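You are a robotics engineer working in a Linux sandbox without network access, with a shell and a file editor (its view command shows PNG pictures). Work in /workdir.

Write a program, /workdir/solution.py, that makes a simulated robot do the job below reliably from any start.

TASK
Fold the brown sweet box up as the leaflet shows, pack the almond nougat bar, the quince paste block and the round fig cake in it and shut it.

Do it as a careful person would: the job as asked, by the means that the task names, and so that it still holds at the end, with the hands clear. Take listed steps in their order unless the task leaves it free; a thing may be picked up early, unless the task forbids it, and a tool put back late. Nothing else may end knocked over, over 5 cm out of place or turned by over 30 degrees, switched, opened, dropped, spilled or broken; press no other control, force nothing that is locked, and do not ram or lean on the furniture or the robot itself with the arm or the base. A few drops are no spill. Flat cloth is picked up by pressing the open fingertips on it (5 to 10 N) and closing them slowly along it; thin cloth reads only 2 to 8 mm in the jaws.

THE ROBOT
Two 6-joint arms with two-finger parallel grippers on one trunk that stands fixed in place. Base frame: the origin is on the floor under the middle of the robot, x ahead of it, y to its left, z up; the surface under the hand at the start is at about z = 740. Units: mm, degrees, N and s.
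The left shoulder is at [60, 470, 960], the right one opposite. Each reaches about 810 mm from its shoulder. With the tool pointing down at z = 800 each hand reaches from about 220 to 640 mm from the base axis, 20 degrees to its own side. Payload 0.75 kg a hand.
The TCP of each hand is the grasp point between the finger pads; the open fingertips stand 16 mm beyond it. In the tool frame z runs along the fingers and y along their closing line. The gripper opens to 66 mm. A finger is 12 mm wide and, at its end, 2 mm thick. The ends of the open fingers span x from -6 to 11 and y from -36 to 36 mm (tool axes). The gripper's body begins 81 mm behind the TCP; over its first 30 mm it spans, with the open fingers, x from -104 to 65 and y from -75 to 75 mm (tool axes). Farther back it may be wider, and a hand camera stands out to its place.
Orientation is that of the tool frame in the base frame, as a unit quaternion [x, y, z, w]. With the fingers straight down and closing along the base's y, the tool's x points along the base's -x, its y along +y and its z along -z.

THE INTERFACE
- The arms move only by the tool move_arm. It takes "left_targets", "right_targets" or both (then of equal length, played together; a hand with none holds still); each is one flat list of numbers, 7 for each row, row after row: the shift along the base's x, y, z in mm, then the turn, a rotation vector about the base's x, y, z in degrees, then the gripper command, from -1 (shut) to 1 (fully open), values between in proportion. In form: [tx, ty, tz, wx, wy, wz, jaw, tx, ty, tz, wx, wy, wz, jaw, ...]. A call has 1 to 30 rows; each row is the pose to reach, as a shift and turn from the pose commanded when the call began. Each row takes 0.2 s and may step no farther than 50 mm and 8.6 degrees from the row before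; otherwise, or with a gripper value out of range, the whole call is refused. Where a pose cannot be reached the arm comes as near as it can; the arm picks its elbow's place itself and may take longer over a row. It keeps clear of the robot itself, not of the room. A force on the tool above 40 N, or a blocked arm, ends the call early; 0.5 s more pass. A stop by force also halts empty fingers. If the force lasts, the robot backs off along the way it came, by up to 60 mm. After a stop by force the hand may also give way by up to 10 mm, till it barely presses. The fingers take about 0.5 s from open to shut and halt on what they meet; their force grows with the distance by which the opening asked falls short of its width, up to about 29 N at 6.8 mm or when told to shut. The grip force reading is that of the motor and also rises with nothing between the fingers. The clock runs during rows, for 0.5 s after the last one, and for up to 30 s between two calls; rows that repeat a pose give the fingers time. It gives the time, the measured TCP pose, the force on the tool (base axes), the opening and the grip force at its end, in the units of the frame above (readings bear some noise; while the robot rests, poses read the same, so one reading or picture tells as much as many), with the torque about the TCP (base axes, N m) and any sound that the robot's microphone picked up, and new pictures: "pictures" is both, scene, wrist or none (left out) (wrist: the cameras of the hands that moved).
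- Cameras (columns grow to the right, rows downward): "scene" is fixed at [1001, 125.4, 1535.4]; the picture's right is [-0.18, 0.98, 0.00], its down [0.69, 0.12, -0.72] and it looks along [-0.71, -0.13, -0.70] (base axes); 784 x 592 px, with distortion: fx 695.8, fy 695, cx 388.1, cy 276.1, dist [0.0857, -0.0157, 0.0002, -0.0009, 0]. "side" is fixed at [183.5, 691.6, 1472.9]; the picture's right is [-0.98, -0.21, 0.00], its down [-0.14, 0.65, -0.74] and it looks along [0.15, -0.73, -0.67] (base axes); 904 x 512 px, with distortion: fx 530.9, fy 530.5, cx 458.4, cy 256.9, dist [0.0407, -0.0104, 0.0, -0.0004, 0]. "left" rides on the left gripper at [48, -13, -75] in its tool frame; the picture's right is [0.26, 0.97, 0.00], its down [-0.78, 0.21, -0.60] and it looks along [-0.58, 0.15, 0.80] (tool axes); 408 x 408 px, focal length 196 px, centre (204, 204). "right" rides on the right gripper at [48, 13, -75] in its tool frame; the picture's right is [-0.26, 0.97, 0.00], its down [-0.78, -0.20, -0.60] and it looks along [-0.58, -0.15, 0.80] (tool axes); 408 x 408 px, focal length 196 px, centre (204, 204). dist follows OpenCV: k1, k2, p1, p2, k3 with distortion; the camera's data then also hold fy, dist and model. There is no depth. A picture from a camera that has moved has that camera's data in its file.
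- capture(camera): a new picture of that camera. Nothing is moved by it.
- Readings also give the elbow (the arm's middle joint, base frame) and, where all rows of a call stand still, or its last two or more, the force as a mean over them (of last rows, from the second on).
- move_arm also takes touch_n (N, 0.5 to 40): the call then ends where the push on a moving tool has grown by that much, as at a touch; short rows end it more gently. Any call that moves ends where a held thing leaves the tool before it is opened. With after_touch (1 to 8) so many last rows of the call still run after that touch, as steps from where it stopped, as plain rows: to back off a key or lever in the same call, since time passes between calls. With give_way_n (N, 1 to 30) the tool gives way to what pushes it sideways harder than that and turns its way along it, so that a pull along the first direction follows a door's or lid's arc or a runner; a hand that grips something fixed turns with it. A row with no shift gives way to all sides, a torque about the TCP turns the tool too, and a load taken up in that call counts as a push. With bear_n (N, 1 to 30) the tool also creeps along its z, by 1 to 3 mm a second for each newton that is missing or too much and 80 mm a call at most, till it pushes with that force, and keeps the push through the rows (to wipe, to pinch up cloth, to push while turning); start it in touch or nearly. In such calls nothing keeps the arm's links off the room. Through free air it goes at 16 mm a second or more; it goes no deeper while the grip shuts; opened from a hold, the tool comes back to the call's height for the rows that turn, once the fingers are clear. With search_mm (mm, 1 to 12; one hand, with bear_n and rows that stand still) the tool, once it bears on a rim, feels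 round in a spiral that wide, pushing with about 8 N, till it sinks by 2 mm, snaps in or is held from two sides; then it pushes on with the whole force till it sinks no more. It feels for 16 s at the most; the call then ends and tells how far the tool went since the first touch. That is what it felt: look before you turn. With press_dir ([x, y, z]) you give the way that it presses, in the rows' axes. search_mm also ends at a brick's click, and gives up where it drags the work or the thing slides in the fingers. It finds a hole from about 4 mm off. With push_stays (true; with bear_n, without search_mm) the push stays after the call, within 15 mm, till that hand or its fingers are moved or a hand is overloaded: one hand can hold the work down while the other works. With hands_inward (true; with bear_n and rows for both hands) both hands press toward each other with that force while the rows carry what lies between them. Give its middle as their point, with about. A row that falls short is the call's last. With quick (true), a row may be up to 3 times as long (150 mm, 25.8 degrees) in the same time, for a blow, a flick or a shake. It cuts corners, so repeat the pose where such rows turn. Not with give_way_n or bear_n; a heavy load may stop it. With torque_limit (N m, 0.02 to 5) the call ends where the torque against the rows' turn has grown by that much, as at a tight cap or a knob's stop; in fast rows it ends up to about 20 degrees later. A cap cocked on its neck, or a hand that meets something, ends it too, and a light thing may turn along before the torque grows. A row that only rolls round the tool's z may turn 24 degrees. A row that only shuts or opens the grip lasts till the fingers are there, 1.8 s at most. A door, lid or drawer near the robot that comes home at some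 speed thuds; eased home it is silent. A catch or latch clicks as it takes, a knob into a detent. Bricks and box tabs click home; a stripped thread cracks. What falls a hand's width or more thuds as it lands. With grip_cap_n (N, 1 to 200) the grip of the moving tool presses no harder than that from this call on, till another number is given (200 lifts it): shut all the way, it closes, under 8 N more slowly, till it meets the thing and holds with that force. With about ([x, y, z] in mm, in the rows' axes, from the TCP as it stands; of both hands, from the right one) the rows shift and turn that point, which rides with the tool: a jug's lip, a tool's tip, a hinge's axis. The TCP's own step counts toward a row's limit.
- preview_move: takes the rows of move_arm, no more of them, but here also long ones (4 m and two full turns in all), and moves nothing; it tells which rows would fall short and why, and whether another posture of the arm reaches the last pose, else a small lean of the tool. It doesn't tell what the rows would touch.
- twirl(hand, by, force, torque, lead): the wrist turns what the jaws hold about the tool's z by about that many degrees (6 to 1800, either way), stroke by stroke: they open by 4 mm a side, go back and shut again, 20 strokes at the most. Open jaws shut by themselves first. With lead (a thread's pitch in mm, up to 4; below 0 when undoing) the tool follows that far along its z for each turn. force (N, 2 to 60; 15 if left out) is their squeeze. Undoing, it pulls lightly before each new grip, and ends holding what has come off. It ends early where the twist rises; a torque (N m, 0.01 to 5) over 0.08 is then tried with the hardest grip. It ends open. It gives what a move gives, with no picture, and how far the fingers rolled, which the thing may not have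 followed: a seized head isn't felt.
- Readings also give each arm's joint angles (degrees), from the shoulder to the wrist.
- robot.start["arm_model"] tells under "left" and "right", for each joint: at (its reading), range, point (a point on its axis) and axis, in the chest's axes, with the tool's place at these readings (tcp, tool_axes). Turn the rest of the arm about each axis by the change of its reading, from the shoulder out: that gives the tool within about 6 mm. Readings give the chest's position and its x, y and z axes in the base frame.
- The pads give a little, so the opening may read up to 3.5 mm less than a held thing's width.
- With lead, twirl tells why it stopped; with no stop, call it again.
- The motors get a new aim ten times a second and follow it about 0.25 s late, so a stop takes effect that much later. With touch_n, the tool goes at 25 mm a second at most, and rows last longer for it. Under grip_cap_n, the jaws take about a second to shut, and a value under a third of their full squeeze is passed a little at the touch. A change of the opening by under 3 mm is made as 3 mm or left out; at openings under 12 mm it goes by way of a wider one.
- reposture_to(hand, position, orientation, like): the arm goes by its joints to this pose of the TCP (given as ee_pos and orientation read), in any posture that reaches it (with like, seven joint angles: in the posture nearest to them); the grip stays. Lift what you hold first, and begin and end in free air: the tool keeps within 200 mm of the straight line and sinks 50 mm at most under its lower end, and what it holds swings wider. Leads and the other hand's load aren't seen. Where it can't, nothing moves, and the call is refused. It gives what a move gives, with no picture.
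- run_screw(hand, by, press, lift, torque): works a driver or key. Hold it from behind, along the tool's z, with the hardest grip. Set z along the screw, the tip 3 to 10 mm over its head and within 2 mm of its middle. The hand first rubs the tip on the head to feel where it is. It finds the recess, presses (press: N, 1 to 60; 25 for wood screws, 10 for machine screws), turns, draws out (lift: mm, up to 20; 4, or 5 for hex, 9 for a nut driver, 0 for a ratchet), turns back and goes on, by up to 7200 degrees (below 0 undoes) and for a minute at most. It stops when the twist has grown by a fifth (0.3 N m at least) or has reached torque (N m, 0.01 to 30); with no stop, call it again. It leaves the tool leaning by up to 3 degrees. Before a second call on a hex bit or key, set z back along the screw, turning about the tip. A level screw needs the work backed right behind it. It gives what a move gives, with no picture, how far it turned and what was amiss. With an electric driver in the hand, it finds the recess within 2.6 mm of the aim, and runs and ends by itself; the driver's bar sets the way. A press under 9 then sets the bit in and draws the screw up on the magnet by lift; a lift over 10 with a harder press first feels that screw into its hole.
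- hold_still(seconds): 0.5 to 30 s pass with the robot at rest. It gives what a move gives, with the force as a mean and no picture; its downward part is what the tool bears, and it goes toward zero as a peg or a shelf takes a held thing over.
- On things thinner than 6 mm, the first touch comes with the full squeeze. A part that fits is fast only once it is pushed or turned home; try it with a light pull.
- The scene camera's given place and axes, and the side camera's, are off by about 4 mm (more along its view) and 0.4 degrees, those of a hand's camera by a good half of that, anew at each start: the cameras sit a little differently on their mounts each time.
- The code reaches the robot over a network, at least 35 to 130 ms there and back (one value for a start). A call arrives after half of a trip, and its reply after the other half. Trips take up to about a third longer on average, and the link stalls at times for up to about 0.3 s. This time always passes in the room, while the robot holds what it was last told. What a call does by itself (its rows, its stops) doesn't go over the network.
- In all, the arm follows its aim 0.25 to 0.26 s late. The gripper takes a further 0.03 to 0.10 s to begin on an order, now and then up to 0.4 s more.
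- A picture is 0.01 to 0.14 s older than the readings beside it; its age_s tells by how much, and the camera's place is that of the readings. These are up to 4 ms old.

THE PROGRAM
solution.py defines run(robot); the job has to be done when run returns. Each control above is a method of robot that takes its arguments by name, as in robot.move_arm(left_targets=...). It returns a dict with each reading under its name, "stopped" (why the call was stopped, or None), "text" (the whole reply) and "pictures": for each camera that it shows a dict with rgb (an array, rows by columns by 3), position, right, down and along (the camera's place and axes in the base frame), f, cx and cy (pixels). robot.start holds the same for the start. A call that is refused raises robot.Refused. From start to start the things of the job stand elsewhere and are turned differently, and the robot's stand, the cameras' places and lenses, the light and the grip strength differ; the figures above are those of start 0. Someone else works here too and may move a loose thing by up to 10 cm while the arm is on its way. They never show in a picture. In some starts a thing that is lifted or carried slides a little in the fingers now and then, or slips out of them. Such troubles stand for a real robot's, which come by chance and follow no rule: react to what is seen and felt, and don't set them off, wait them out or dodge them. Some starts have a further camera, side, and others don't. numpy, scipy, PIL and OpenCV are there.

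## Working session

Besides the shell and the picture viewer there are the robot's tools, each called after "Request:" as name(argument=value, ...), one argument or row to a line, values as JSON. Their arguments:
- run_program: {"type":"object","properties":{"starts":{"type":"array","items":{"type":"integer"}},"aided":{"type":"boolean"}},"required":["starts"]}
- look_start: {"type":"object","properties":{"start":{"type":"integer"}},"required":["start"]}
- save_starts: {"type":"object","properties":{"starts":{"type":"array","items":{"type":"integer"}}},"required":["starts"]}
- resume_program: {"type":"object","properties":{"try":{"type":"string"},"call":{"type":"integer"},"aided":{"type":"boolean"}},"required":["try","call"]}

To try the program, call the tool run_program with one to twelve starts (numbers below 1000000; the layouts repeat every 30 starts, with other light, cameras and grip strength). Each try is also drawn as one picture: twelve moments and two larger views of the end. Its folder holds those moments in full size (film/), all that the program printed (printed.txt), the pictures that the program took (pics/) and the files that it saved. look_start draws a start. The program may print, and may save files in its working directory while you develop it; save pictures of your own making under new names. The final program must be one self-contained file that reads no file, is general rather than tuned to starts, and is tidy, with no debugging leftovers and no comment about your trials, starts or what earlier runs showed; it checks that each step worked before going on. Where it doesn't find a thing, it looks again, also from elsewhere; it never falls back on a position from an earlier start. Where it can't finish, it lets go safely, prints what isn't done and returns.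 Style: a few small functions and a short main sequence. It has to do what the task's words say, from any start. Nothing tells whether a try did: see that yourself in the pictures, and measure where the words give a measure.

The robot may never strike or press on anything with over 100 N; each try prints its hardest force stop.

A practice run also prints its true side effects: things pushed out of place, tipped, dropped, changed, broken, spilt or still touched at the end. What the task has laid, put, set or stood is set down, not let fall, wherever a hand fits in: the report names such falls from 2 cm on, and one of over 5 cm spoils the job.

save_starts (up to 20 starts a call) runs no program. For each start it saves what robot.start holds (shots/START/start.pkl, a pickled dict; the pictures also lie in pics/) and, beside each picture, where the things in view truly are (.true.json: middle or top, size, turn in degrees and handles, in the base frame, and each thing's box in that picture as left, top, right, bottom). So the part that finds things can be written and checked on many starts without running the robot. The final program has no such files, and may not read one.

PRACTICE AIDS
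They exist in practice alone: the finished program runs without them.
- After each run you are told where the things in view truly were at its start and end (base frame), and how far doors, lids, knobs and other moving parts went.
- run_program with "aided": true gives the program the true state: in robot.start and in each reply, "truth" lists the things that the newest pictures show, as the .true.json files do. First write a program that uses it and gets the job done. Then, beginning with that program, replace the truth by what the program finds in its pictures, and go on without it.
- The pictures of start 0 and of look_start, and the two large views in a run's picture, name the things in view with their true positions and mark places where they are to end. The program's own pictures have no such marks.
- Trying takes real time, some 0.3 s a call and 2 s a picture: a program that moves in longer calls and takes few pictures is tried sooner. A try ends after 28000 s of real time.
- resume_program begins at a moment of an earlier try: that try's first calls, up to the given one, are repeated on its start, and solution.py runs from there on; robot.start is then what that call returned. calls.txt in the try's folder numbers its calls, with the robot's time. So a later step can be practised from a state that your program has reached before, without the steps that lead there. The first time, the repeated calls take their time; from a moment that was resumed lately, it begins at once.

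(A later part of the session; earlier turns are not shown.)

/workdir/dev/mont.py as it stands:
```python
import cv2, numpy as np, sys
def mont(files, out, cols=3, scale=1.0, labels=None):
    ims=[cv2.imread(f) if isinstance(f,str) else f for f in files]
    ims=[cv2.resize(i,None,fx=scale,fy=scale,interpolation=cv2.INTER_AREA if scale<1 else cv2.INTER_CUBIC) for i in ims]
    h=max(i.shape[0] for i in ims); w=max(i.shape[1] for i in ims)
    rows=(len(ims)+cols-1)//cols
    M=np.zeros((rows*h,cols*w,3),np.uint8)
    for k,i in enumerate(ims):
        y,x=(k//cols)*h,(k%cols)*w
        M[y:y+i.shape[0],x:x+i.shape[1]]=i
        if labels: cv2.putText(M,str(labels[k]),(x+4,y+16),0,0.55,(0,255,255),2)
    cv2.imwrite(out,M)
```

View /workdir/m1.png

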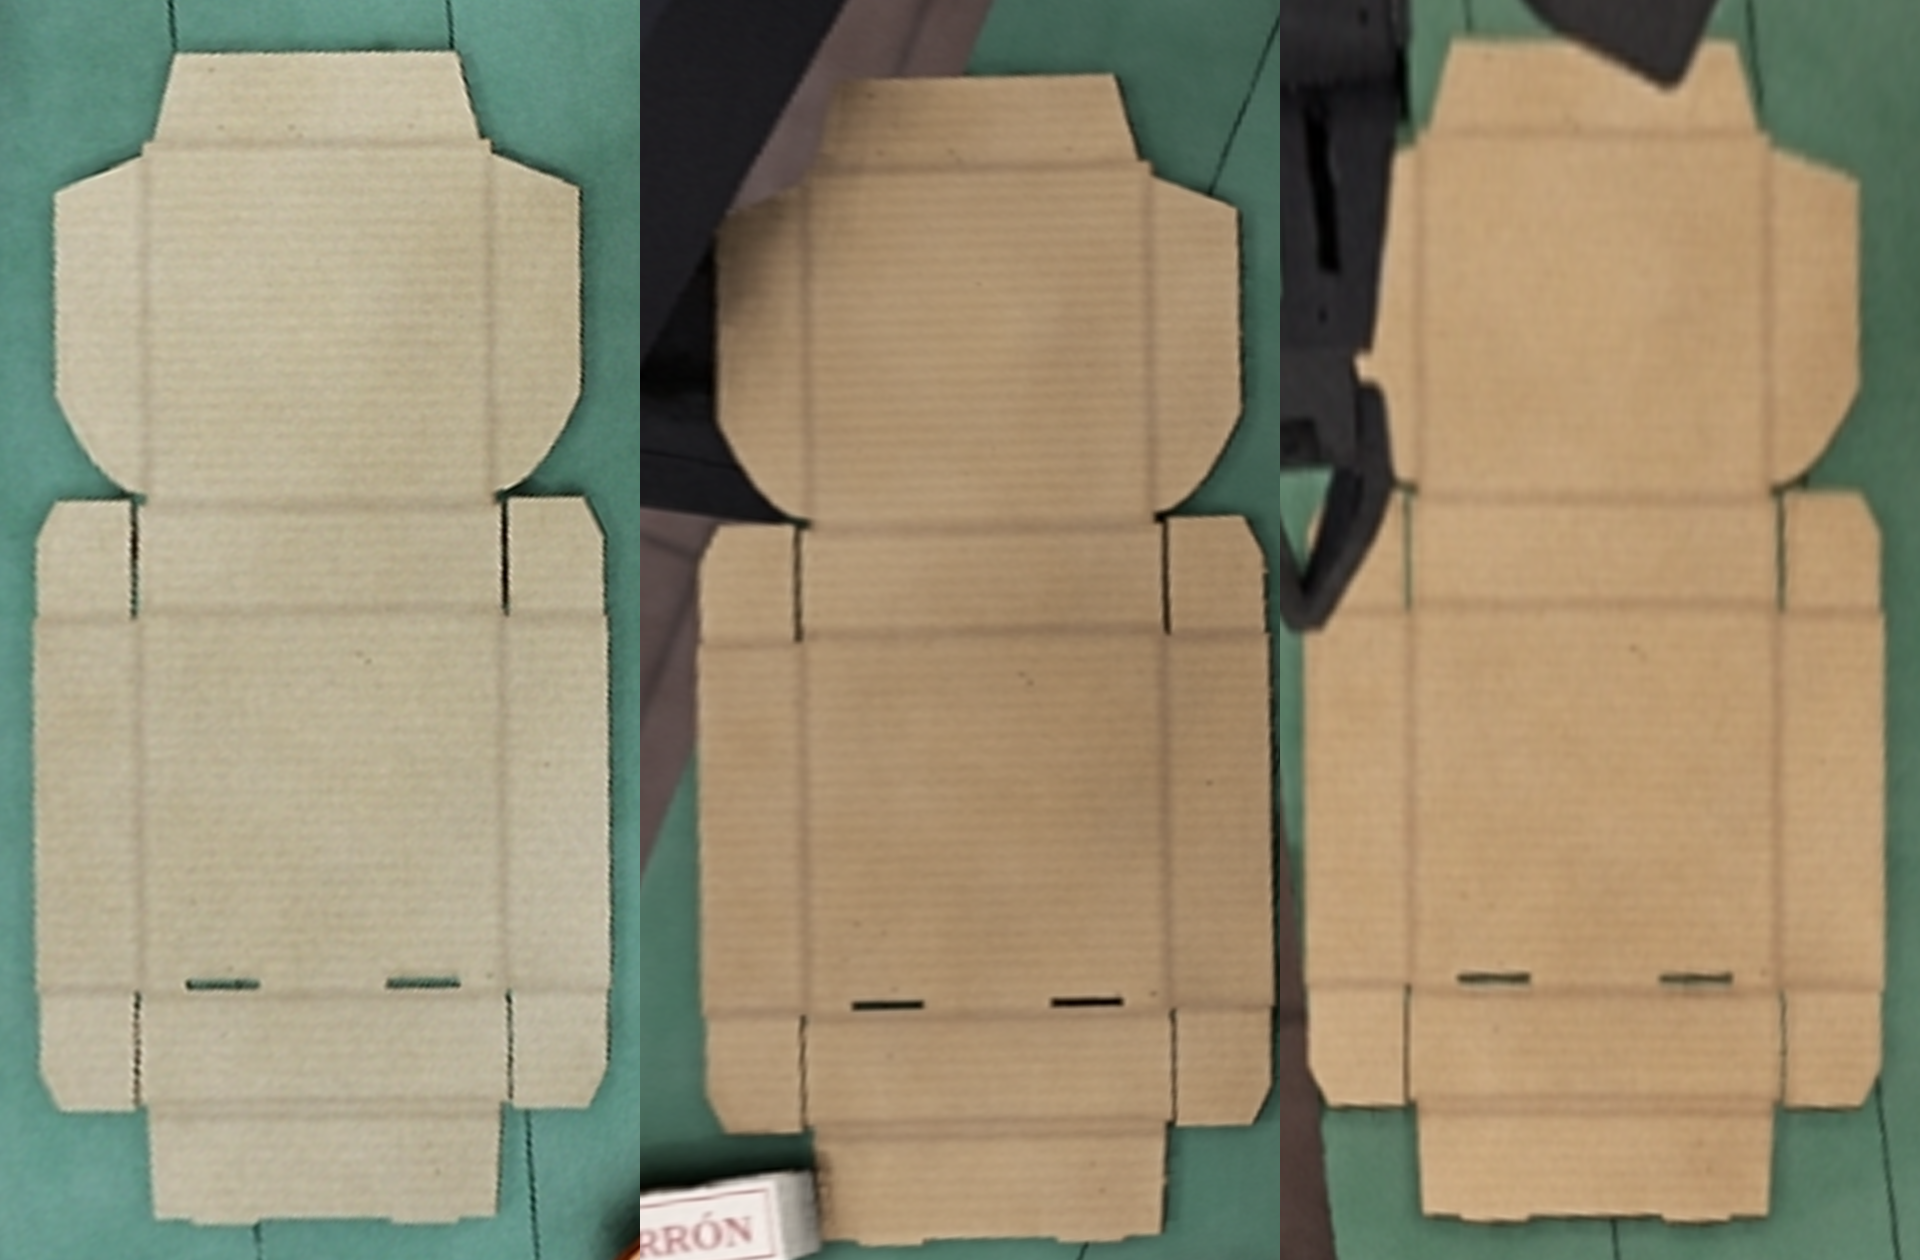

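```bash
cd /workdir; cat > dev/kin.py <<'E'
import numpy as np
from scipy.spatial.transform import Rotation as Rot
def unit(v):
    v=np.asarray(v,float); return v/np.linalg.norm(v)
def rot(axis,deg):
    return Rot.from_rotvec(unit(axis)*np.radians(deg)).as_matrix()
def pose(R=np.eye(3),p=(0,0,0)):
    T=np.eye(4); T[:3,:3]=R; T[:3,3]=p; return T
def turn_about(point,axis,deg):
    R=rot(axis,deg); return pose(R,np.asarray(point)-R@point)
def apply(T,P): return np.asarray(P,float)@T[:3,:3].T+T[:3,3]
def rotvec(R): return Rot.from_matrix(R).as_rotvec(degrees=True)
J=[0,1,3,4,5,6]
class Kin:
    def __init__(s,start,h):
        m=start['arm_model'][h]; c=np.array(start['chest position'])
        s.at=np.array(m['at'])[J]; s.lim=np.array(m['range'])[J]; s.pt=np.array(m['point'])[J]+c; s.ax=np.array([unit(a) for a in np.array(m['axis'])[J]])
        s.T0=pose(Rot.from_matrix(np.array(m['tool_axes']).T).as_matrix(),np.array(m['tcp'])+c)
    def fk(s,q,full=False):
        T=np.eye(4); P=[];A=[]
        for i in range(6):
            P.append(apply(T,s.pt[i])); A.append(T[:3,:3]@s.ax[i])
            T=T@turn_about(s.pt[i],s.ax[i],q[i]-s.at[i])
        T=T@s.T0
        return (T,np.array(P),np.array(A)) if full else T
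    def jac(s,q):
        T,P,A=s.fk(q,True)
        return T,np.vstack([np.cross(A,T[:3,3]-P).T*np.pi/180,A.T])
    def ik(s,T,q):
        q=np.array(q,float)
        for _ in range(40):
            F,Jm=s.jac(q); e=np.r_[T[:3,3]-F[:3,3],rotvec(T[:3,:3]@F[:3,:3].T)]
            if np.abs(e).max()<0.01: break
            d=np.linalg.solve(Jm.T@Jm+1e-3*np.eye(6),Jm.T@e); q+=d*min(1,20/np.abs(d).max())
        return q,np.abs(e).max()
E
cat > solution.py <<'E'
import sys; sys.path.insert(0,'/workdir/dev')
import numpy as np, time, pickle
from kin import *
def run(robot):
    s=robot.start
    K={h:Kin(s,h) for h in ('left','right')}
    read=lambda r,h: pose(Rot.from_quat(r[h+'_orientation']).as_matrix(),r[h+'_ee_pos'])
    cmd={h:read(s,h) for h in K}; log=[]; qs={h:K[h].at for h in K}
    def go(h,T,jaw=1,step=30,**k):
        q,e=K[h].ik(T,qs[h])
        if e>0.1 or (q<K[h].lim[:,0]+1).any() or (q>K[h].lim[:,1]-1).any(): print('skip',q.round(),e); return
        qs[h]=q
        d=T[:3,3]-cmd[h][:3,3]; w=rotvec(T[:3,:3]@cmd[h][:3,:3].T)
        n=int(max(np.linalg.norm(d)/step,np.linalg.norm(w)/7))+1
        rows=[x for i in list(range(1,n+1))+[n]*2 for x in [*(d*i/n),*(w*i/n),jaw]]
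        r=robot.move_arm(**{h+'_targets':rows},**k); cmd[h]=T
        M=read(r,h); qm=np.array(r[h+'_joint angles'])[J]
        print(h,T[:3,3].round(),'err',(M[:3,3]-T[:3,3]).round(1),'dq',(qm-q).round(1),'q',q.round(),'fk',(K[h].fk(qm)[:3,3]-M[:3,3]).round(1),r[h+'_ft_force'],r['stopped'])
        log.append((h,T,q,jaw,r)); return r
    D=np.diag([-1.,1,-1]); rng=np.random.default_rng(0)
    for h,sg in (('left',1),('right',-1)):
        o='left' if h=='right' else 'right'
        go(o,pose(D,[330,-sg*400,980]))
        for i in range(16):
            p=[rng.uniform(290,420),sg*rng.uniform(0,160),rng.uniform(800,900)]
            R=rot([1,0,0],-sg*rng.uniform(0,40))@rot([0,1,0],rng.uniform(-25,20))@rot([0,0,1],-sg*rng.uniform(0,130))@D
            go(h,pose(R,p),jaw=[1,1,0.3,-0.4,-1][i%5],pictures='wrist')
    pickle.dump(log,open('log.pkl','wb'))
E
```

```text
(no output)
```

Request:
run_program(
  starts=[6,21],
)

```text
start 6: the program ran to its end; ended at 95 s after 34 calls; force stops 0; side effects: none; picture: runs/004_start6/film.png
truly, at the start (base frame, mm): brown sweet box middle [371.0, 5.0, 741.0], turned 17.0 degrees; almond nougat bar middle [253.0, -414.0, 750.0], turned -140.0 degrees; brown sweet box inside top [371.0, 6.0, 743.0], turned 17.0 degrees; quince paste block middle [533.0, -410.0, 751.0], turned 126.0 degrees; round fig cake middle [490.0, 460.0, 751.0], turned -57.0 degrees; brown sweet box back wall middle [334.0, 122.0, 741.0], turned to -0.0 degrees (shut 90.0, open 0.0); brown sweet box left back ear middle [222.0, 86.0, 741.0], turned to 0.0 degrees (shut 90.0, open 0.0); brown sweet box right back ear middle [447.0, 157.0, 741.0], turned to 0.0 degrees (shut 90.0, open 0.0); brown sweet box lid middle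 [298.0, 235.0, 741.0], turned to 0.0 degrees (shut 90.0, open 0.0); brown sweet box left side middle [258.0, -31.0, 741.0], turned to 0.0 degrees (shut 90.0, open 0.0); brown sweet box right side middle [484.0, 40.0, 741.0], turned to 0.0 degrees (shut 90.0, open 0.0); brown sweet box left lid wing middle [195.0, 206.0, 741.0], turned to 0.0 degrees (shut 90.0, open 0.0); brown sweet box right lid wing middle [400.0, 271.0, 741.0], turned to 0.0 degrees (shut 90.0, open 0.0); brown sweet box inner wall middle [426.0, -169.0, 741.0], turned to -0.0 degrees (shut 90.0, open 0.0); brown sweet box wall top middle [417.0, -141.0, 741.0], turned to -0.0 degrees (shut 90.0, open 0.0); brown sweet box left front ear middle [295.0, -148.0, 741.0], turned to -0.0 degrees (shut 90.0, open 0.0)
truly, at the end (base frame, mm): brown sweet box middle [371.0, 5.0, 741.0], turned 17.0 degrees; almond nougat bar middle [253.0, -414.0, 750.0], turned -140.0 degrees; brown sweet box inside top [371.0, 6.0, 743.0], turned 17.0 degrees; quince paste block middle [533.0, -410.0, 751.0], turned 126.0 degrees; round fig cake middle [490.0, 460.0, 751.0], turned -57.0 degrees; brown sweet box left front ear middle [295.0, -148.0, 741.0], turned to -0.0 degrees (shut 90.0, open 0.0); brown sweet box wall top middle [417.0, -141.0, 741.0], turned to -0.0 degrees (shut 90.0, open 0.0); brown sweet box front wall middle [408.0, -113.0, 741.0], turned to -0.0 degrees (shut 90.0, open 0.0); brown sweet box inner wall middle [426.0, -169.0, 741.0], turned to -0.0 degrees (shut 90.0, open 0.0); brown sweet box left side middle [258.0, -31.0, 741.0], turned to 0.0 degrees (shut 90.0, open 0.0); brown sweet box right front ear middle [520.0, -77.0, 741.0], turned to -0.0 degrees (shut 90.0, open 0.0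); brown sweet box lid flap middle [264.0, 343.0, 741.0], turned to 0.0 degrees (shut 90.0, open 0.0); brown sweet box right side middle [484.0, 40.0, 741.0], turned to 0.0 degrees (shut 90.0, open 0.0); brown sweet box right lid wing middle [400.0, 271.0, 741.0], turned to 0.0 degrees (shut 90.0, open 0.0); brown sweet box left back ear middle [222.0, 86.0, 741.0], turned to 0.0 degrees (shut 90.0, open 0.0); brown sweet box lid middle [298.0, 235.0, 741.0], turned to 0.0 degrees (shut 90.0, open 0.0)
truly, parts that move: brown sweet box back wall turns from 90 (shut) to 0 (open) degrees: -0 at the start, -0 to -0 on the way, -0 at the end; brown sweet box left back ear turns from 90 (shut) to 0 (open) degrees: 0 at the start, 0 to 0 on the way, 0 at the end; brown sweet box right back ear turns from 90 (shut) to 0 (open) degrees: 0 at the start, 0 to 0 on the way, 0 at the end; brown sweet box lid turns from 90 (shut) to 0 (open) degrees: 0 at the start, 0 to 0 on the way, 0 at the end; brown sweet box left side turns from 90 (shut) to 0 (open) degrees: 0 at the start, 0 to 0 on the way, 0 at the end; brown sweet box right side turns from 90 (shut) to 0 (open) degrees: 0 at the start, 0 to 0 on the way, 0 at the end; brown sweet box left lid wing turns from 90 (shut) to 0 (open) degrees: 0 at the start, 0 to 0 on the way, 0 at the end; brown sweet box right lid wing turns from 90 (shut) to 0 (open) degrees: 0 at the start, 0 to 0 on the way, 0 at the end
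 -2.6] None
right [ 309. -156.  889.] err [-4.  -5.4  0.6] dq [-0.3 -1.1  1.4  0.8 -0.1 -0.2] q [ 41.   5. 125.  45.  32. -24.] fk [-0.   0.1 -0.3] [-2.0, -2.6, 1.3] None
right [ 394. -148.  827.] err [-5.9 -2.6 -0. ] dq [-0.4 -0.1 -0.1  0.9  2.5 -0.5] q [  38.   24.  107.   25.   34. -101.] fk [0.  0.1 0.2] [-3.1, -1.6, 0.2] None
right [ 295. -117.  861.] err [-1.7 -5.6  1.4] dq [-0.1 -1.1  1.5 -0.4 -0.4  0.1] q [53. 24. 96.  7. 64. 48.] fk [-0.1 -0.1 -0.2] [-1.1, -1.5, 0.1] None
right [389. -82. 893.] err [-3.  -3.4 -0.1] dq [ 0.2 -1.2  2.1 -0.3 -1.1  0.5] q [45. 40. 62. 11. 85. 35.] fk [-0.3  0.3 -0.1] [-3.4, -2.7, -0.2] None
right [335. -69. 897.] err [-1.1 -2.9 -8.1] dq [-0.2  0.7  0.5  0.5 -0.2 -0.2] q [ 55.  16. 105.   3.  33.  24.] fk [-0.1 -0.  -0.2] [1.9, 2.8, -1.2] None
right [405. -36. 812.] err [-5.5 -3.3 -2.4] dq [-0.1 -0.5  1.3  1.2 -0.  -0.5] q [ 48.  45.  69.  10.  59. -29.] fk [0.1 0.6 0.8] [-4.0, -3.1, -0.1] None
right [395. -90. 829.] err [ -4.1  -2.3 -10.2] dq [-0.2  1.2  0.3  0.9  0.4 -0.1] q [ 41.  38.  80.  23.  62. -53.] fk [-0.4  0.  -0.1] [3.3, 2.9, -2.3] None
right [415. -59. 855.] err [-5.9 -2.4 -3.1] dq [ 0.2 -0.7  2.   0.5 -0.9 -0.4] q [40. 41. 71. 29. 66.  6.] fk [-0.2  0.6  0.4] [-3.4, -2.7, 0.0] None
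right [ 343. -146.  804.] err [-4.  -2.5 -3.7] dq [-0.5  0.6 -0.3 -2.5  2.   2.2] q [  40.   22.  123.   70.   22. -130.] fk [-0.5  0.4 -0.4] [2.3, 2.3, -1.6] None
right [291. -58. 808.] err [-2.  -5.7  0.9] dq [-0.8 -0.8  1.1  6.9  0.5 -7. ] q [ 60.  24. 114.   6.  13. -34.] fk [-0.5  0.   0.1] [-1.1, -3.0, 0.8] None
right [413. -20. 886.] err [-4.6 -2.4 -4.5] dq [-0.1 -0.8  2.3  1.1 -1.2 -0.9] q [54. 44. 55. -5. 74. -1.] fk [-0.6  0.2 -0.2] [-3.5, -4.6, -0.8] None
right [ 354. -156.  878.] err [-3.  -0.7 -4.9] dq [-0.4  1.  -0.8  2.5  1.8 -2.3] q [ 48.  13. 112.  -2.  37. -62.] fk [-0.4  0.2 -0.2] [2.7, 3.5, -1.1] None
right [405. -82. 834.] err [-0.4 -3.5  2.2] dq [-0.4 -0.7  1.1  2.7 -0.1 -2.4] q [ 41.  28. 107.  68.  23. -39.] fk [ 0.5 -0.1  0.1] [-0.9, -1.1, 1.1] None
right [ 404. -130.  867.] err [-6.3 -1.2 -0.6] dq [-0.1  0.1  0.4  0.6  1.4  0.3] q [ 29.  32.  92.  47.  63. -99.] fk [0.4 0.  0.4] [-2.8, -1.6, 0.3] None
right [402. -40. 814.] err [-3.3 -5.9 -1.2] dq [-0.3 -0.9  2.2  0.9 -1.  -0.8] q [43. 42. 79. 32. 50.  0.] fk [ 0.1  0.1 -0.3] [-3.1, -2.9, 0.2] None
right [ 341. -146.  856.] err [-2.3 -3.2 -3.3] dq [-0.6  0.1  0.3  3.4  0.6 -3.4] q [ 48.  12. 122.   8.  18. -25.] fk [0.1 0.1 0.1] [2.5, 1.4, -1.6] None

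start 21: the program ran to its end; ended at 94 s after 34 calls; force stops 0; side effects: none; picture: runs/004_start21/film.png
truly, at the start (base frame, mm): brown sweet box middle [418.0, -1.0, 741.0], turned -4.0 degrees; almond nougat bar middle [517.0, -385.0, 750.0], turned -14.0 degrees; brown sweet box inside top [418.0, 0.0, 743.0], turned -4.0 degrees; quince paste block middle [371.0, -318.0, 751.0], turned 105.0 degrees; round fig cake middle [506.0, 466.0, 751.0], turned -151.0 degrees; brown sweet box left back ear middle [309.0, 129.0, 741.0], turned to 0.0 degrees (shut 90.0, open 0.0); brown sweet box back wall middle [427.0, 122.0, 741.0], turned to -0.0 degrees (shut 90.0, open 0.0); brown sweet box left lid wing middle [327.0, 250.0, 741.0], turned to 0.0 degrees (shut 90.0, open 0.0); brown sweet box left side middle [300.0, 7.0, 741.0], turned to 0.0 degrees (shut 90.0, open 0.0); brown sweet box lid middle [435.0, 239.0, 741.0], turned to 0.0 degrees (shut 90.0, open 0.0); brown sweet box left front ear middle [292.0, -116.0, 741.0], turned to -0.0 degrees (shut 90.0, open 0.0); brown sweet box inner wall middle [405.0, -184.0, 741.0], turned to -0.0 degrees (shut 90.0, open 0.0); brown sweet box wall top middle [407.0, -154.0, 741.0], turned to -0.0 degrees (shut 90.0, open 0.0); brown sweet box front wall middle [410.0, -124.0, 741.0], turned to -0.0 degrees (shut 90.0, open 0.0); brown sweet box right back ear middle [544.0, 113.0, 741.0], turned to 0.0 degrees (shut 90.0, open 0.0); brown sweet box right lid wing middle [543.0, 235.0, 741.0], turned to 0.0 degrees (shut 90.0, open 0.0)
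truly, at the end (base frame, mm): brown sweet box middle [418.0, -1.0, 741.0], turned -4.0 degrees; almond nougat bar middle [517.0, -385.0, 750.0], turned -14.0 degrees; brown sweet box inside top [418.0, 0.0, 743.0], turned -4.0 degrees; quince paste block middle [371.0, -318.0, 751.0], turned 105.0 degrees; round fig cake middle [506.0, 466.0, 751.0], turned -151.0 degrees; brown sweet box left front ear middle [292.0, -116.0, 741.0], turned to -0.0 degrees (shut 90.0, open 0.0); brown sweet box wall top middle [407.0, -154.0, 741.0], turned to -0.0 degrees (shut 90.0, open 0.0); brown sweet box front wall middle [410.0, -124.0, 741.0], turned to -0.0 degrees (shut 90.0, open 0.0); brown sweet box inner wall middle [405.0, -184.0, 741.0], turned to -0.0 degrees (shut 90.0, open 0.0); brown sweet box left side middle [300.0, 7.0, 741.0], turned to 0.0 degrees (shut 90.0, open 0.0); brown sweet box right front ear middle [527.0, -132.0, 741.0], turned to -0.0 degrees (shut 90.0, open 0.0); brown sweet box right side middle [536.0, -10.0, 741.0], turned to 0.0 degrees (shut 90.0, open 0.0); brown sweet box lid flap middle [442.0, 352.0, 741.0], turned to 0.0 degrees (shut 90.0, open 0.0); brown sweet box left lid wing middle [327.0, 250.0, 741.0], turned to 0.0 degrees (shut 90.0, open 0.0); brown sweet box left back ear middle [309.0, 129.0, 741.0], turned to 0.0 degrees (shut 90.0, open 0.0); brown sweet box back wall middle [427.0, 122.0, 741.0], turned to -0.0 degrees (shut 90.0, open 0.0)
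truly, parts that move: brown sweet box left back ear turns from 90 (shut) to 0 (open) degrees: 0 at the start, 0 to 0 on the way, 0 at the end; brown sweet box back wall turns from 90 (shut) to 0 (open) degrees: -0 at the start, -0 to -0 on the way, -0 at the end; brown sweet box left lid wing turns from 90 (shut) to 0 (open) degrees: 0 at the start, 0 to 0 on the way, 0 at the end; brown sweet box left side turns from 90 (shut) to 0 (open) degrees: 0 at the start, 0 to 0 on the way, 0 at the end; brown sweet box lid turns from 90 (shut) to 0 (open) degrees: 0 at the start, 0 to 0 on the way, 0 at the end; brown sweet box left front ear turns from 90 (shut) to 0 (open) degrees: -0 at the start, -0 to -0 on the way, -0 at the end; brown sweet box inner wall turns from 90 (shut) to 0 (open) degrees: -0 at the start, -0 to -0 on the way, -0 at the end; brown sweet box wall top turns from 90 (shut) to 0 (open) degrees: -0 at the start, -0 to -0 on the way, -0 at the end
.2, -1.8] None
right [ 309. -156.  889.] err [-3.4 -3.7  0. ] dq [-0.4 -0.7  1.   1.3  0.4 -1.1] q [ 41.   5. 125.  45.  32. -24.] fk [-0.2  0.1  0.4] [-2.3, -1.5, 0.5] None
right [ 394. -148.  827.] err [-6.4 -1.4 -0.5] dq [-0.1  0.2 -0.6  0.3  3.   0.1] q [  38.   24.  107.   25.   34. -101.] fk [-0.4  0.2 -0.2] [-2.7, -1.6, 0.7] None
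right [ 295. -117.  861.] err [-1.1 -5.5  1.7] dq [-0.3 -1.2  1.5 -0.2 -0.7 -0. ] q [53. 24. 96.  7. 64. 48.] fk [ 0.6 -0.1  0.1] [-2.5, -4.2, -0.6] None
right [389. -82. 893.] err [-4.2 -3.9 -2.5] dq [ 0.  -0.9  2.1 -0.  -0.8  0.3] q [45. 40. 62. 11. 85. 35.] fk [-0.3 -0.3 -0.2] [-2.7, -3.0, -0.3] None
right [335. -69. 897.] err [-0.4 -4.3 -6.8] dq [-0.5  0.5  0.4  1.3  0.4 -0.9] q [ 55.  16. 105.   3.  33.  24.] fk [-0.5 -0.2 -0.3] [1.4, 3.2, -1.2] None
right [405. -36. 812.] err [-6.5 -3.6 -2.7] dq [-0.2 -0.5  1.3  1.3  0.2 -0.9] q [ 48.  45.  69.  10.  58. -29.] fk [0.3 0.1 0.8] [-3.6, -3.6, 1.5] None
right [395. -90. 829.] err [ -4.2  -2.4 -11. ] dq [-0.3  1.5 -0.2  1.1  0.9 -0.4] q [ 41.  38.  80.  23.  62. -53.] fk [0.1 0.2 0.4] [3.7, 4.0, -1.6] None
right [415. -59. 855.] err [-5.1 -3.1 -2.4] dq [ 0.1 -0.6  1.8  0.3 -0.6 -0.5] q [40. 41. 71. 29. 66.  6.] fk [-0.1  0.2 -0.3] [-4.1, -2.6, -0.3] None
right [ 343. -146.  804.] err [-4.7 -1.3 -3.5] dq [-0.2  0.5 -0.6 -4.   1.8  4.1] q [  40.   22.  123.   70.   22. -130.] fk [0.2 0.1 0.2] [2.0, 3.1, -2.1] None
right [291. -58. 808.] err [-2.5 -5.6  2. ] dq [-0.8 -0.8  0.7  6.2  1.4 -6.7] q [ 60.  24. 114.   6.  13. -34.] fk [ 0.1 -0.4 -0.6] [-1.5, -2.9, 1.1] None
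right [413. -20. 886.] err [-3.9 -3.2 -2.6] dq [-0.2 -0.4  1.   1.1  0.1 -0.9] q [54. 44. 55. -5. 74. -1.] fk [-0.1  0.5  0.4] [-3.2, -5.3, -0.2] None
right [ 354. -156.  878.] err [-3.1 -2.  -5.7] dq [-0.5  1.  -0.7  2.2  2.  -2.5] q [ 48.  13. 113.  -2.  37. -62.] fk [ 0.2 -0.4  0.2] [2.4, 3.3, -0.5] None
right [405. -82. 834.] err [-1.6 -1.7  2.8] dq [-0.2 -0.6  0.8  1.5  0.3 -1.7] q [ 41.  28. 107.  68.  23. -39.] fk [-0.1 -0.1 -0.4] [0.4, -0.3, 2.2] None
right [ 404. -130.  867.] err [-6.9 -1.  -0.6] dq [0.  0.2 0.1 0.3 1.8 0.7] q [ 29.  32.  92.  47.  63. -99.] fk [-0.2  0.5  0.3] [-3.6, -1.3, 1.4] None
right [402. -40. 814.] err [-2.1 -5.6 -0.7] dq [-0.5 -0.6  1.5  0.9 -0.1 -0.8] q [43. 42. 79. 32. 50.  0.] fk [ 0.1 -0.3  0. ] [-3.3, -3.3, 0.3] None
right [ 341. -146.  856.] err [-0.7 -3.4 -3.6] dq [-0.8  0.3  0.1  4.   0.9 -4.3] q [ 48.  12. 122.   8.  18. -25.] fk [-0.4  0.2  0. ] [2.9, 1.3, -1.2] None
```

```bash
cd /workdir; cat > dev/model.py <<'E'
import numpy as np, cv2
from kin import *
TH=3.0
def _sym(half): return [(x,y) for x,y in half]+[(-x,y) for x,y in half[::-1]]
def _flip(poly,sx,sy):
    p=[(sx*x,sy*y) for x,y in poly]; return p if sx*sy>0 else p[::-1]
EAR=[(94.5,93),(142.5,93),(142.5,135),(133,151.5),(94.5,151.5)]
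WING=[(87,153),(100,159),(114,175),(131,206),(131,308),(87,326)]
# name: parent, point on crease, crease axis, outline (counter-clockwise)
PANELS={'base':(None,(0,0),(1,0),_sym([(91.5,-96.5),(91.5,96.5)])),
 'front':('base',(0,-96.5),(-1,0),_sym([(91.5,-149.5),(91.5,-96.5)])),
 'top':('front',(0,-149.5),(-1,0),_sym([(88,-156.5),(88,-149.5)])),
 'inner':('top',(0,-156.5),(-1,0),_sym([(33,-208.5),(35,-211.5),(65,-211.5),(67,-208.5),(85.5,-208.5),(88,-156.5)])),
 'back':('base',(0,96.5),(1,0),_sym([(91.5,96.5),(91.5,149.5)])),
 'lid':('back',(0,149.5),(1,0),_sym([(87,149.5),(87,332.5)])),
 'flap':('lid',(0,332.5),(1,0),_sym([(82,332.5),(70.5,376.5)]))}
for s,n in((1,'R'),(-1,'L')):
    PANELS['side'+n]=('base',(s*91.5,0),(0,-s),_flip([(91.5,-93),(144.5,-93),(144.5,93),(91.5,93)],s,1))
    PANELS['earF'+n]=('side'+n,(0,-93),(-1,0),_flip(EAR,s,-1))
    PANELS['earB'+n]=('side'+n,(0,93),(1,0),_flip(EAR,s,1))
    PANELS['wing'+n]=('lid',(s*87,0),(0,-s),_flip(WING,s,1))
SLOTS=[_flip([(32,-93.5),(68,-93.5),(68,-89),(32,-89)],s,1) for s in(1,-1)]
def frames(B,ang):
    F={}
    for n,(par,p,a,_) in PANELS.items():
        F[n]=B if par is None else F[par]@turn_about((*p,0),(*a,0),ang.get(n,0))
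    return F
def boxpose(x,y,yaw,z=741.5): return pose(rot([0,0,1],yaw),(x,y,z))
def cam_T(c):
    return pose(Rot.from_matrix(np.array([c['right'],c['down'],c['along']]).T).as_matrix(),c['position'])
def project(c,C,P):
    q=(P-C[:3,3])@C[:3,:3]; z=np.maximum(q[...,2],5); x,y=q[...,0]/z,q[...,1]/z
    if 'dist' in c:
        k1,k2,p1,p2,k3=c['dist']; r=np.minimum(x*x+y*y,1.5); f=1+k1*r+k2*r*r+k3*r**3
        x,y=x*f+2*p1*x*y+p2*(r+2*x*x),y*f+p1*(r+2*y*y)+2*p2*x*y
    return np.stack([c['f']*x+c['cx'],c.get('fy',c['f'])*y+c['cy']],-1)
def draw(c,C,F,sc=2,col=(0,0,255),im=None):
    if im is None: im=cv2.resize(c['rgb'][:,:,::-1],None,fx=sc,fy=sc,interpolation=cv2.INTER_CUBIC)
    for n,(_,_,_,poly) in list(PANELS.items())+[('base',(0,0,0,s)) for s in SLOTS]:
        P=np.c_[poly,np.full(len(poly),TH/2)]
        for a,b in zip(P,np.roll(P,-1,0)):
            W=apply(F[n],np.linspace(a,b,12)); W=W[(W-C[:3,3])@C[:3,2]>10]
            if len(W)>1:
                uv=np.clip((project(c,C,W)+.5)*sc-.5,-5000,5000)
                cv2.polylines(im,[(uv*16).astype(np.int32)],False,col,1,cv2.LINE_AA,4)
    return im
E
cd dev; python3 -c "
from util import *; from model import *
log=pickle.load(open('../runs/004_start6/log.pkl','rb'))
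ims=[]
for h,T,q,jaw,r in log:
    if r['pictures']:
        c=r['pictures'][h]; ims.append(draw(c,cam_T(c),frames(boxpose(371,5,17.4),{}),1))
mont(ims[0:8]+ims[16:24],'../m1.png',4)
"
```

```text
(no output)
```

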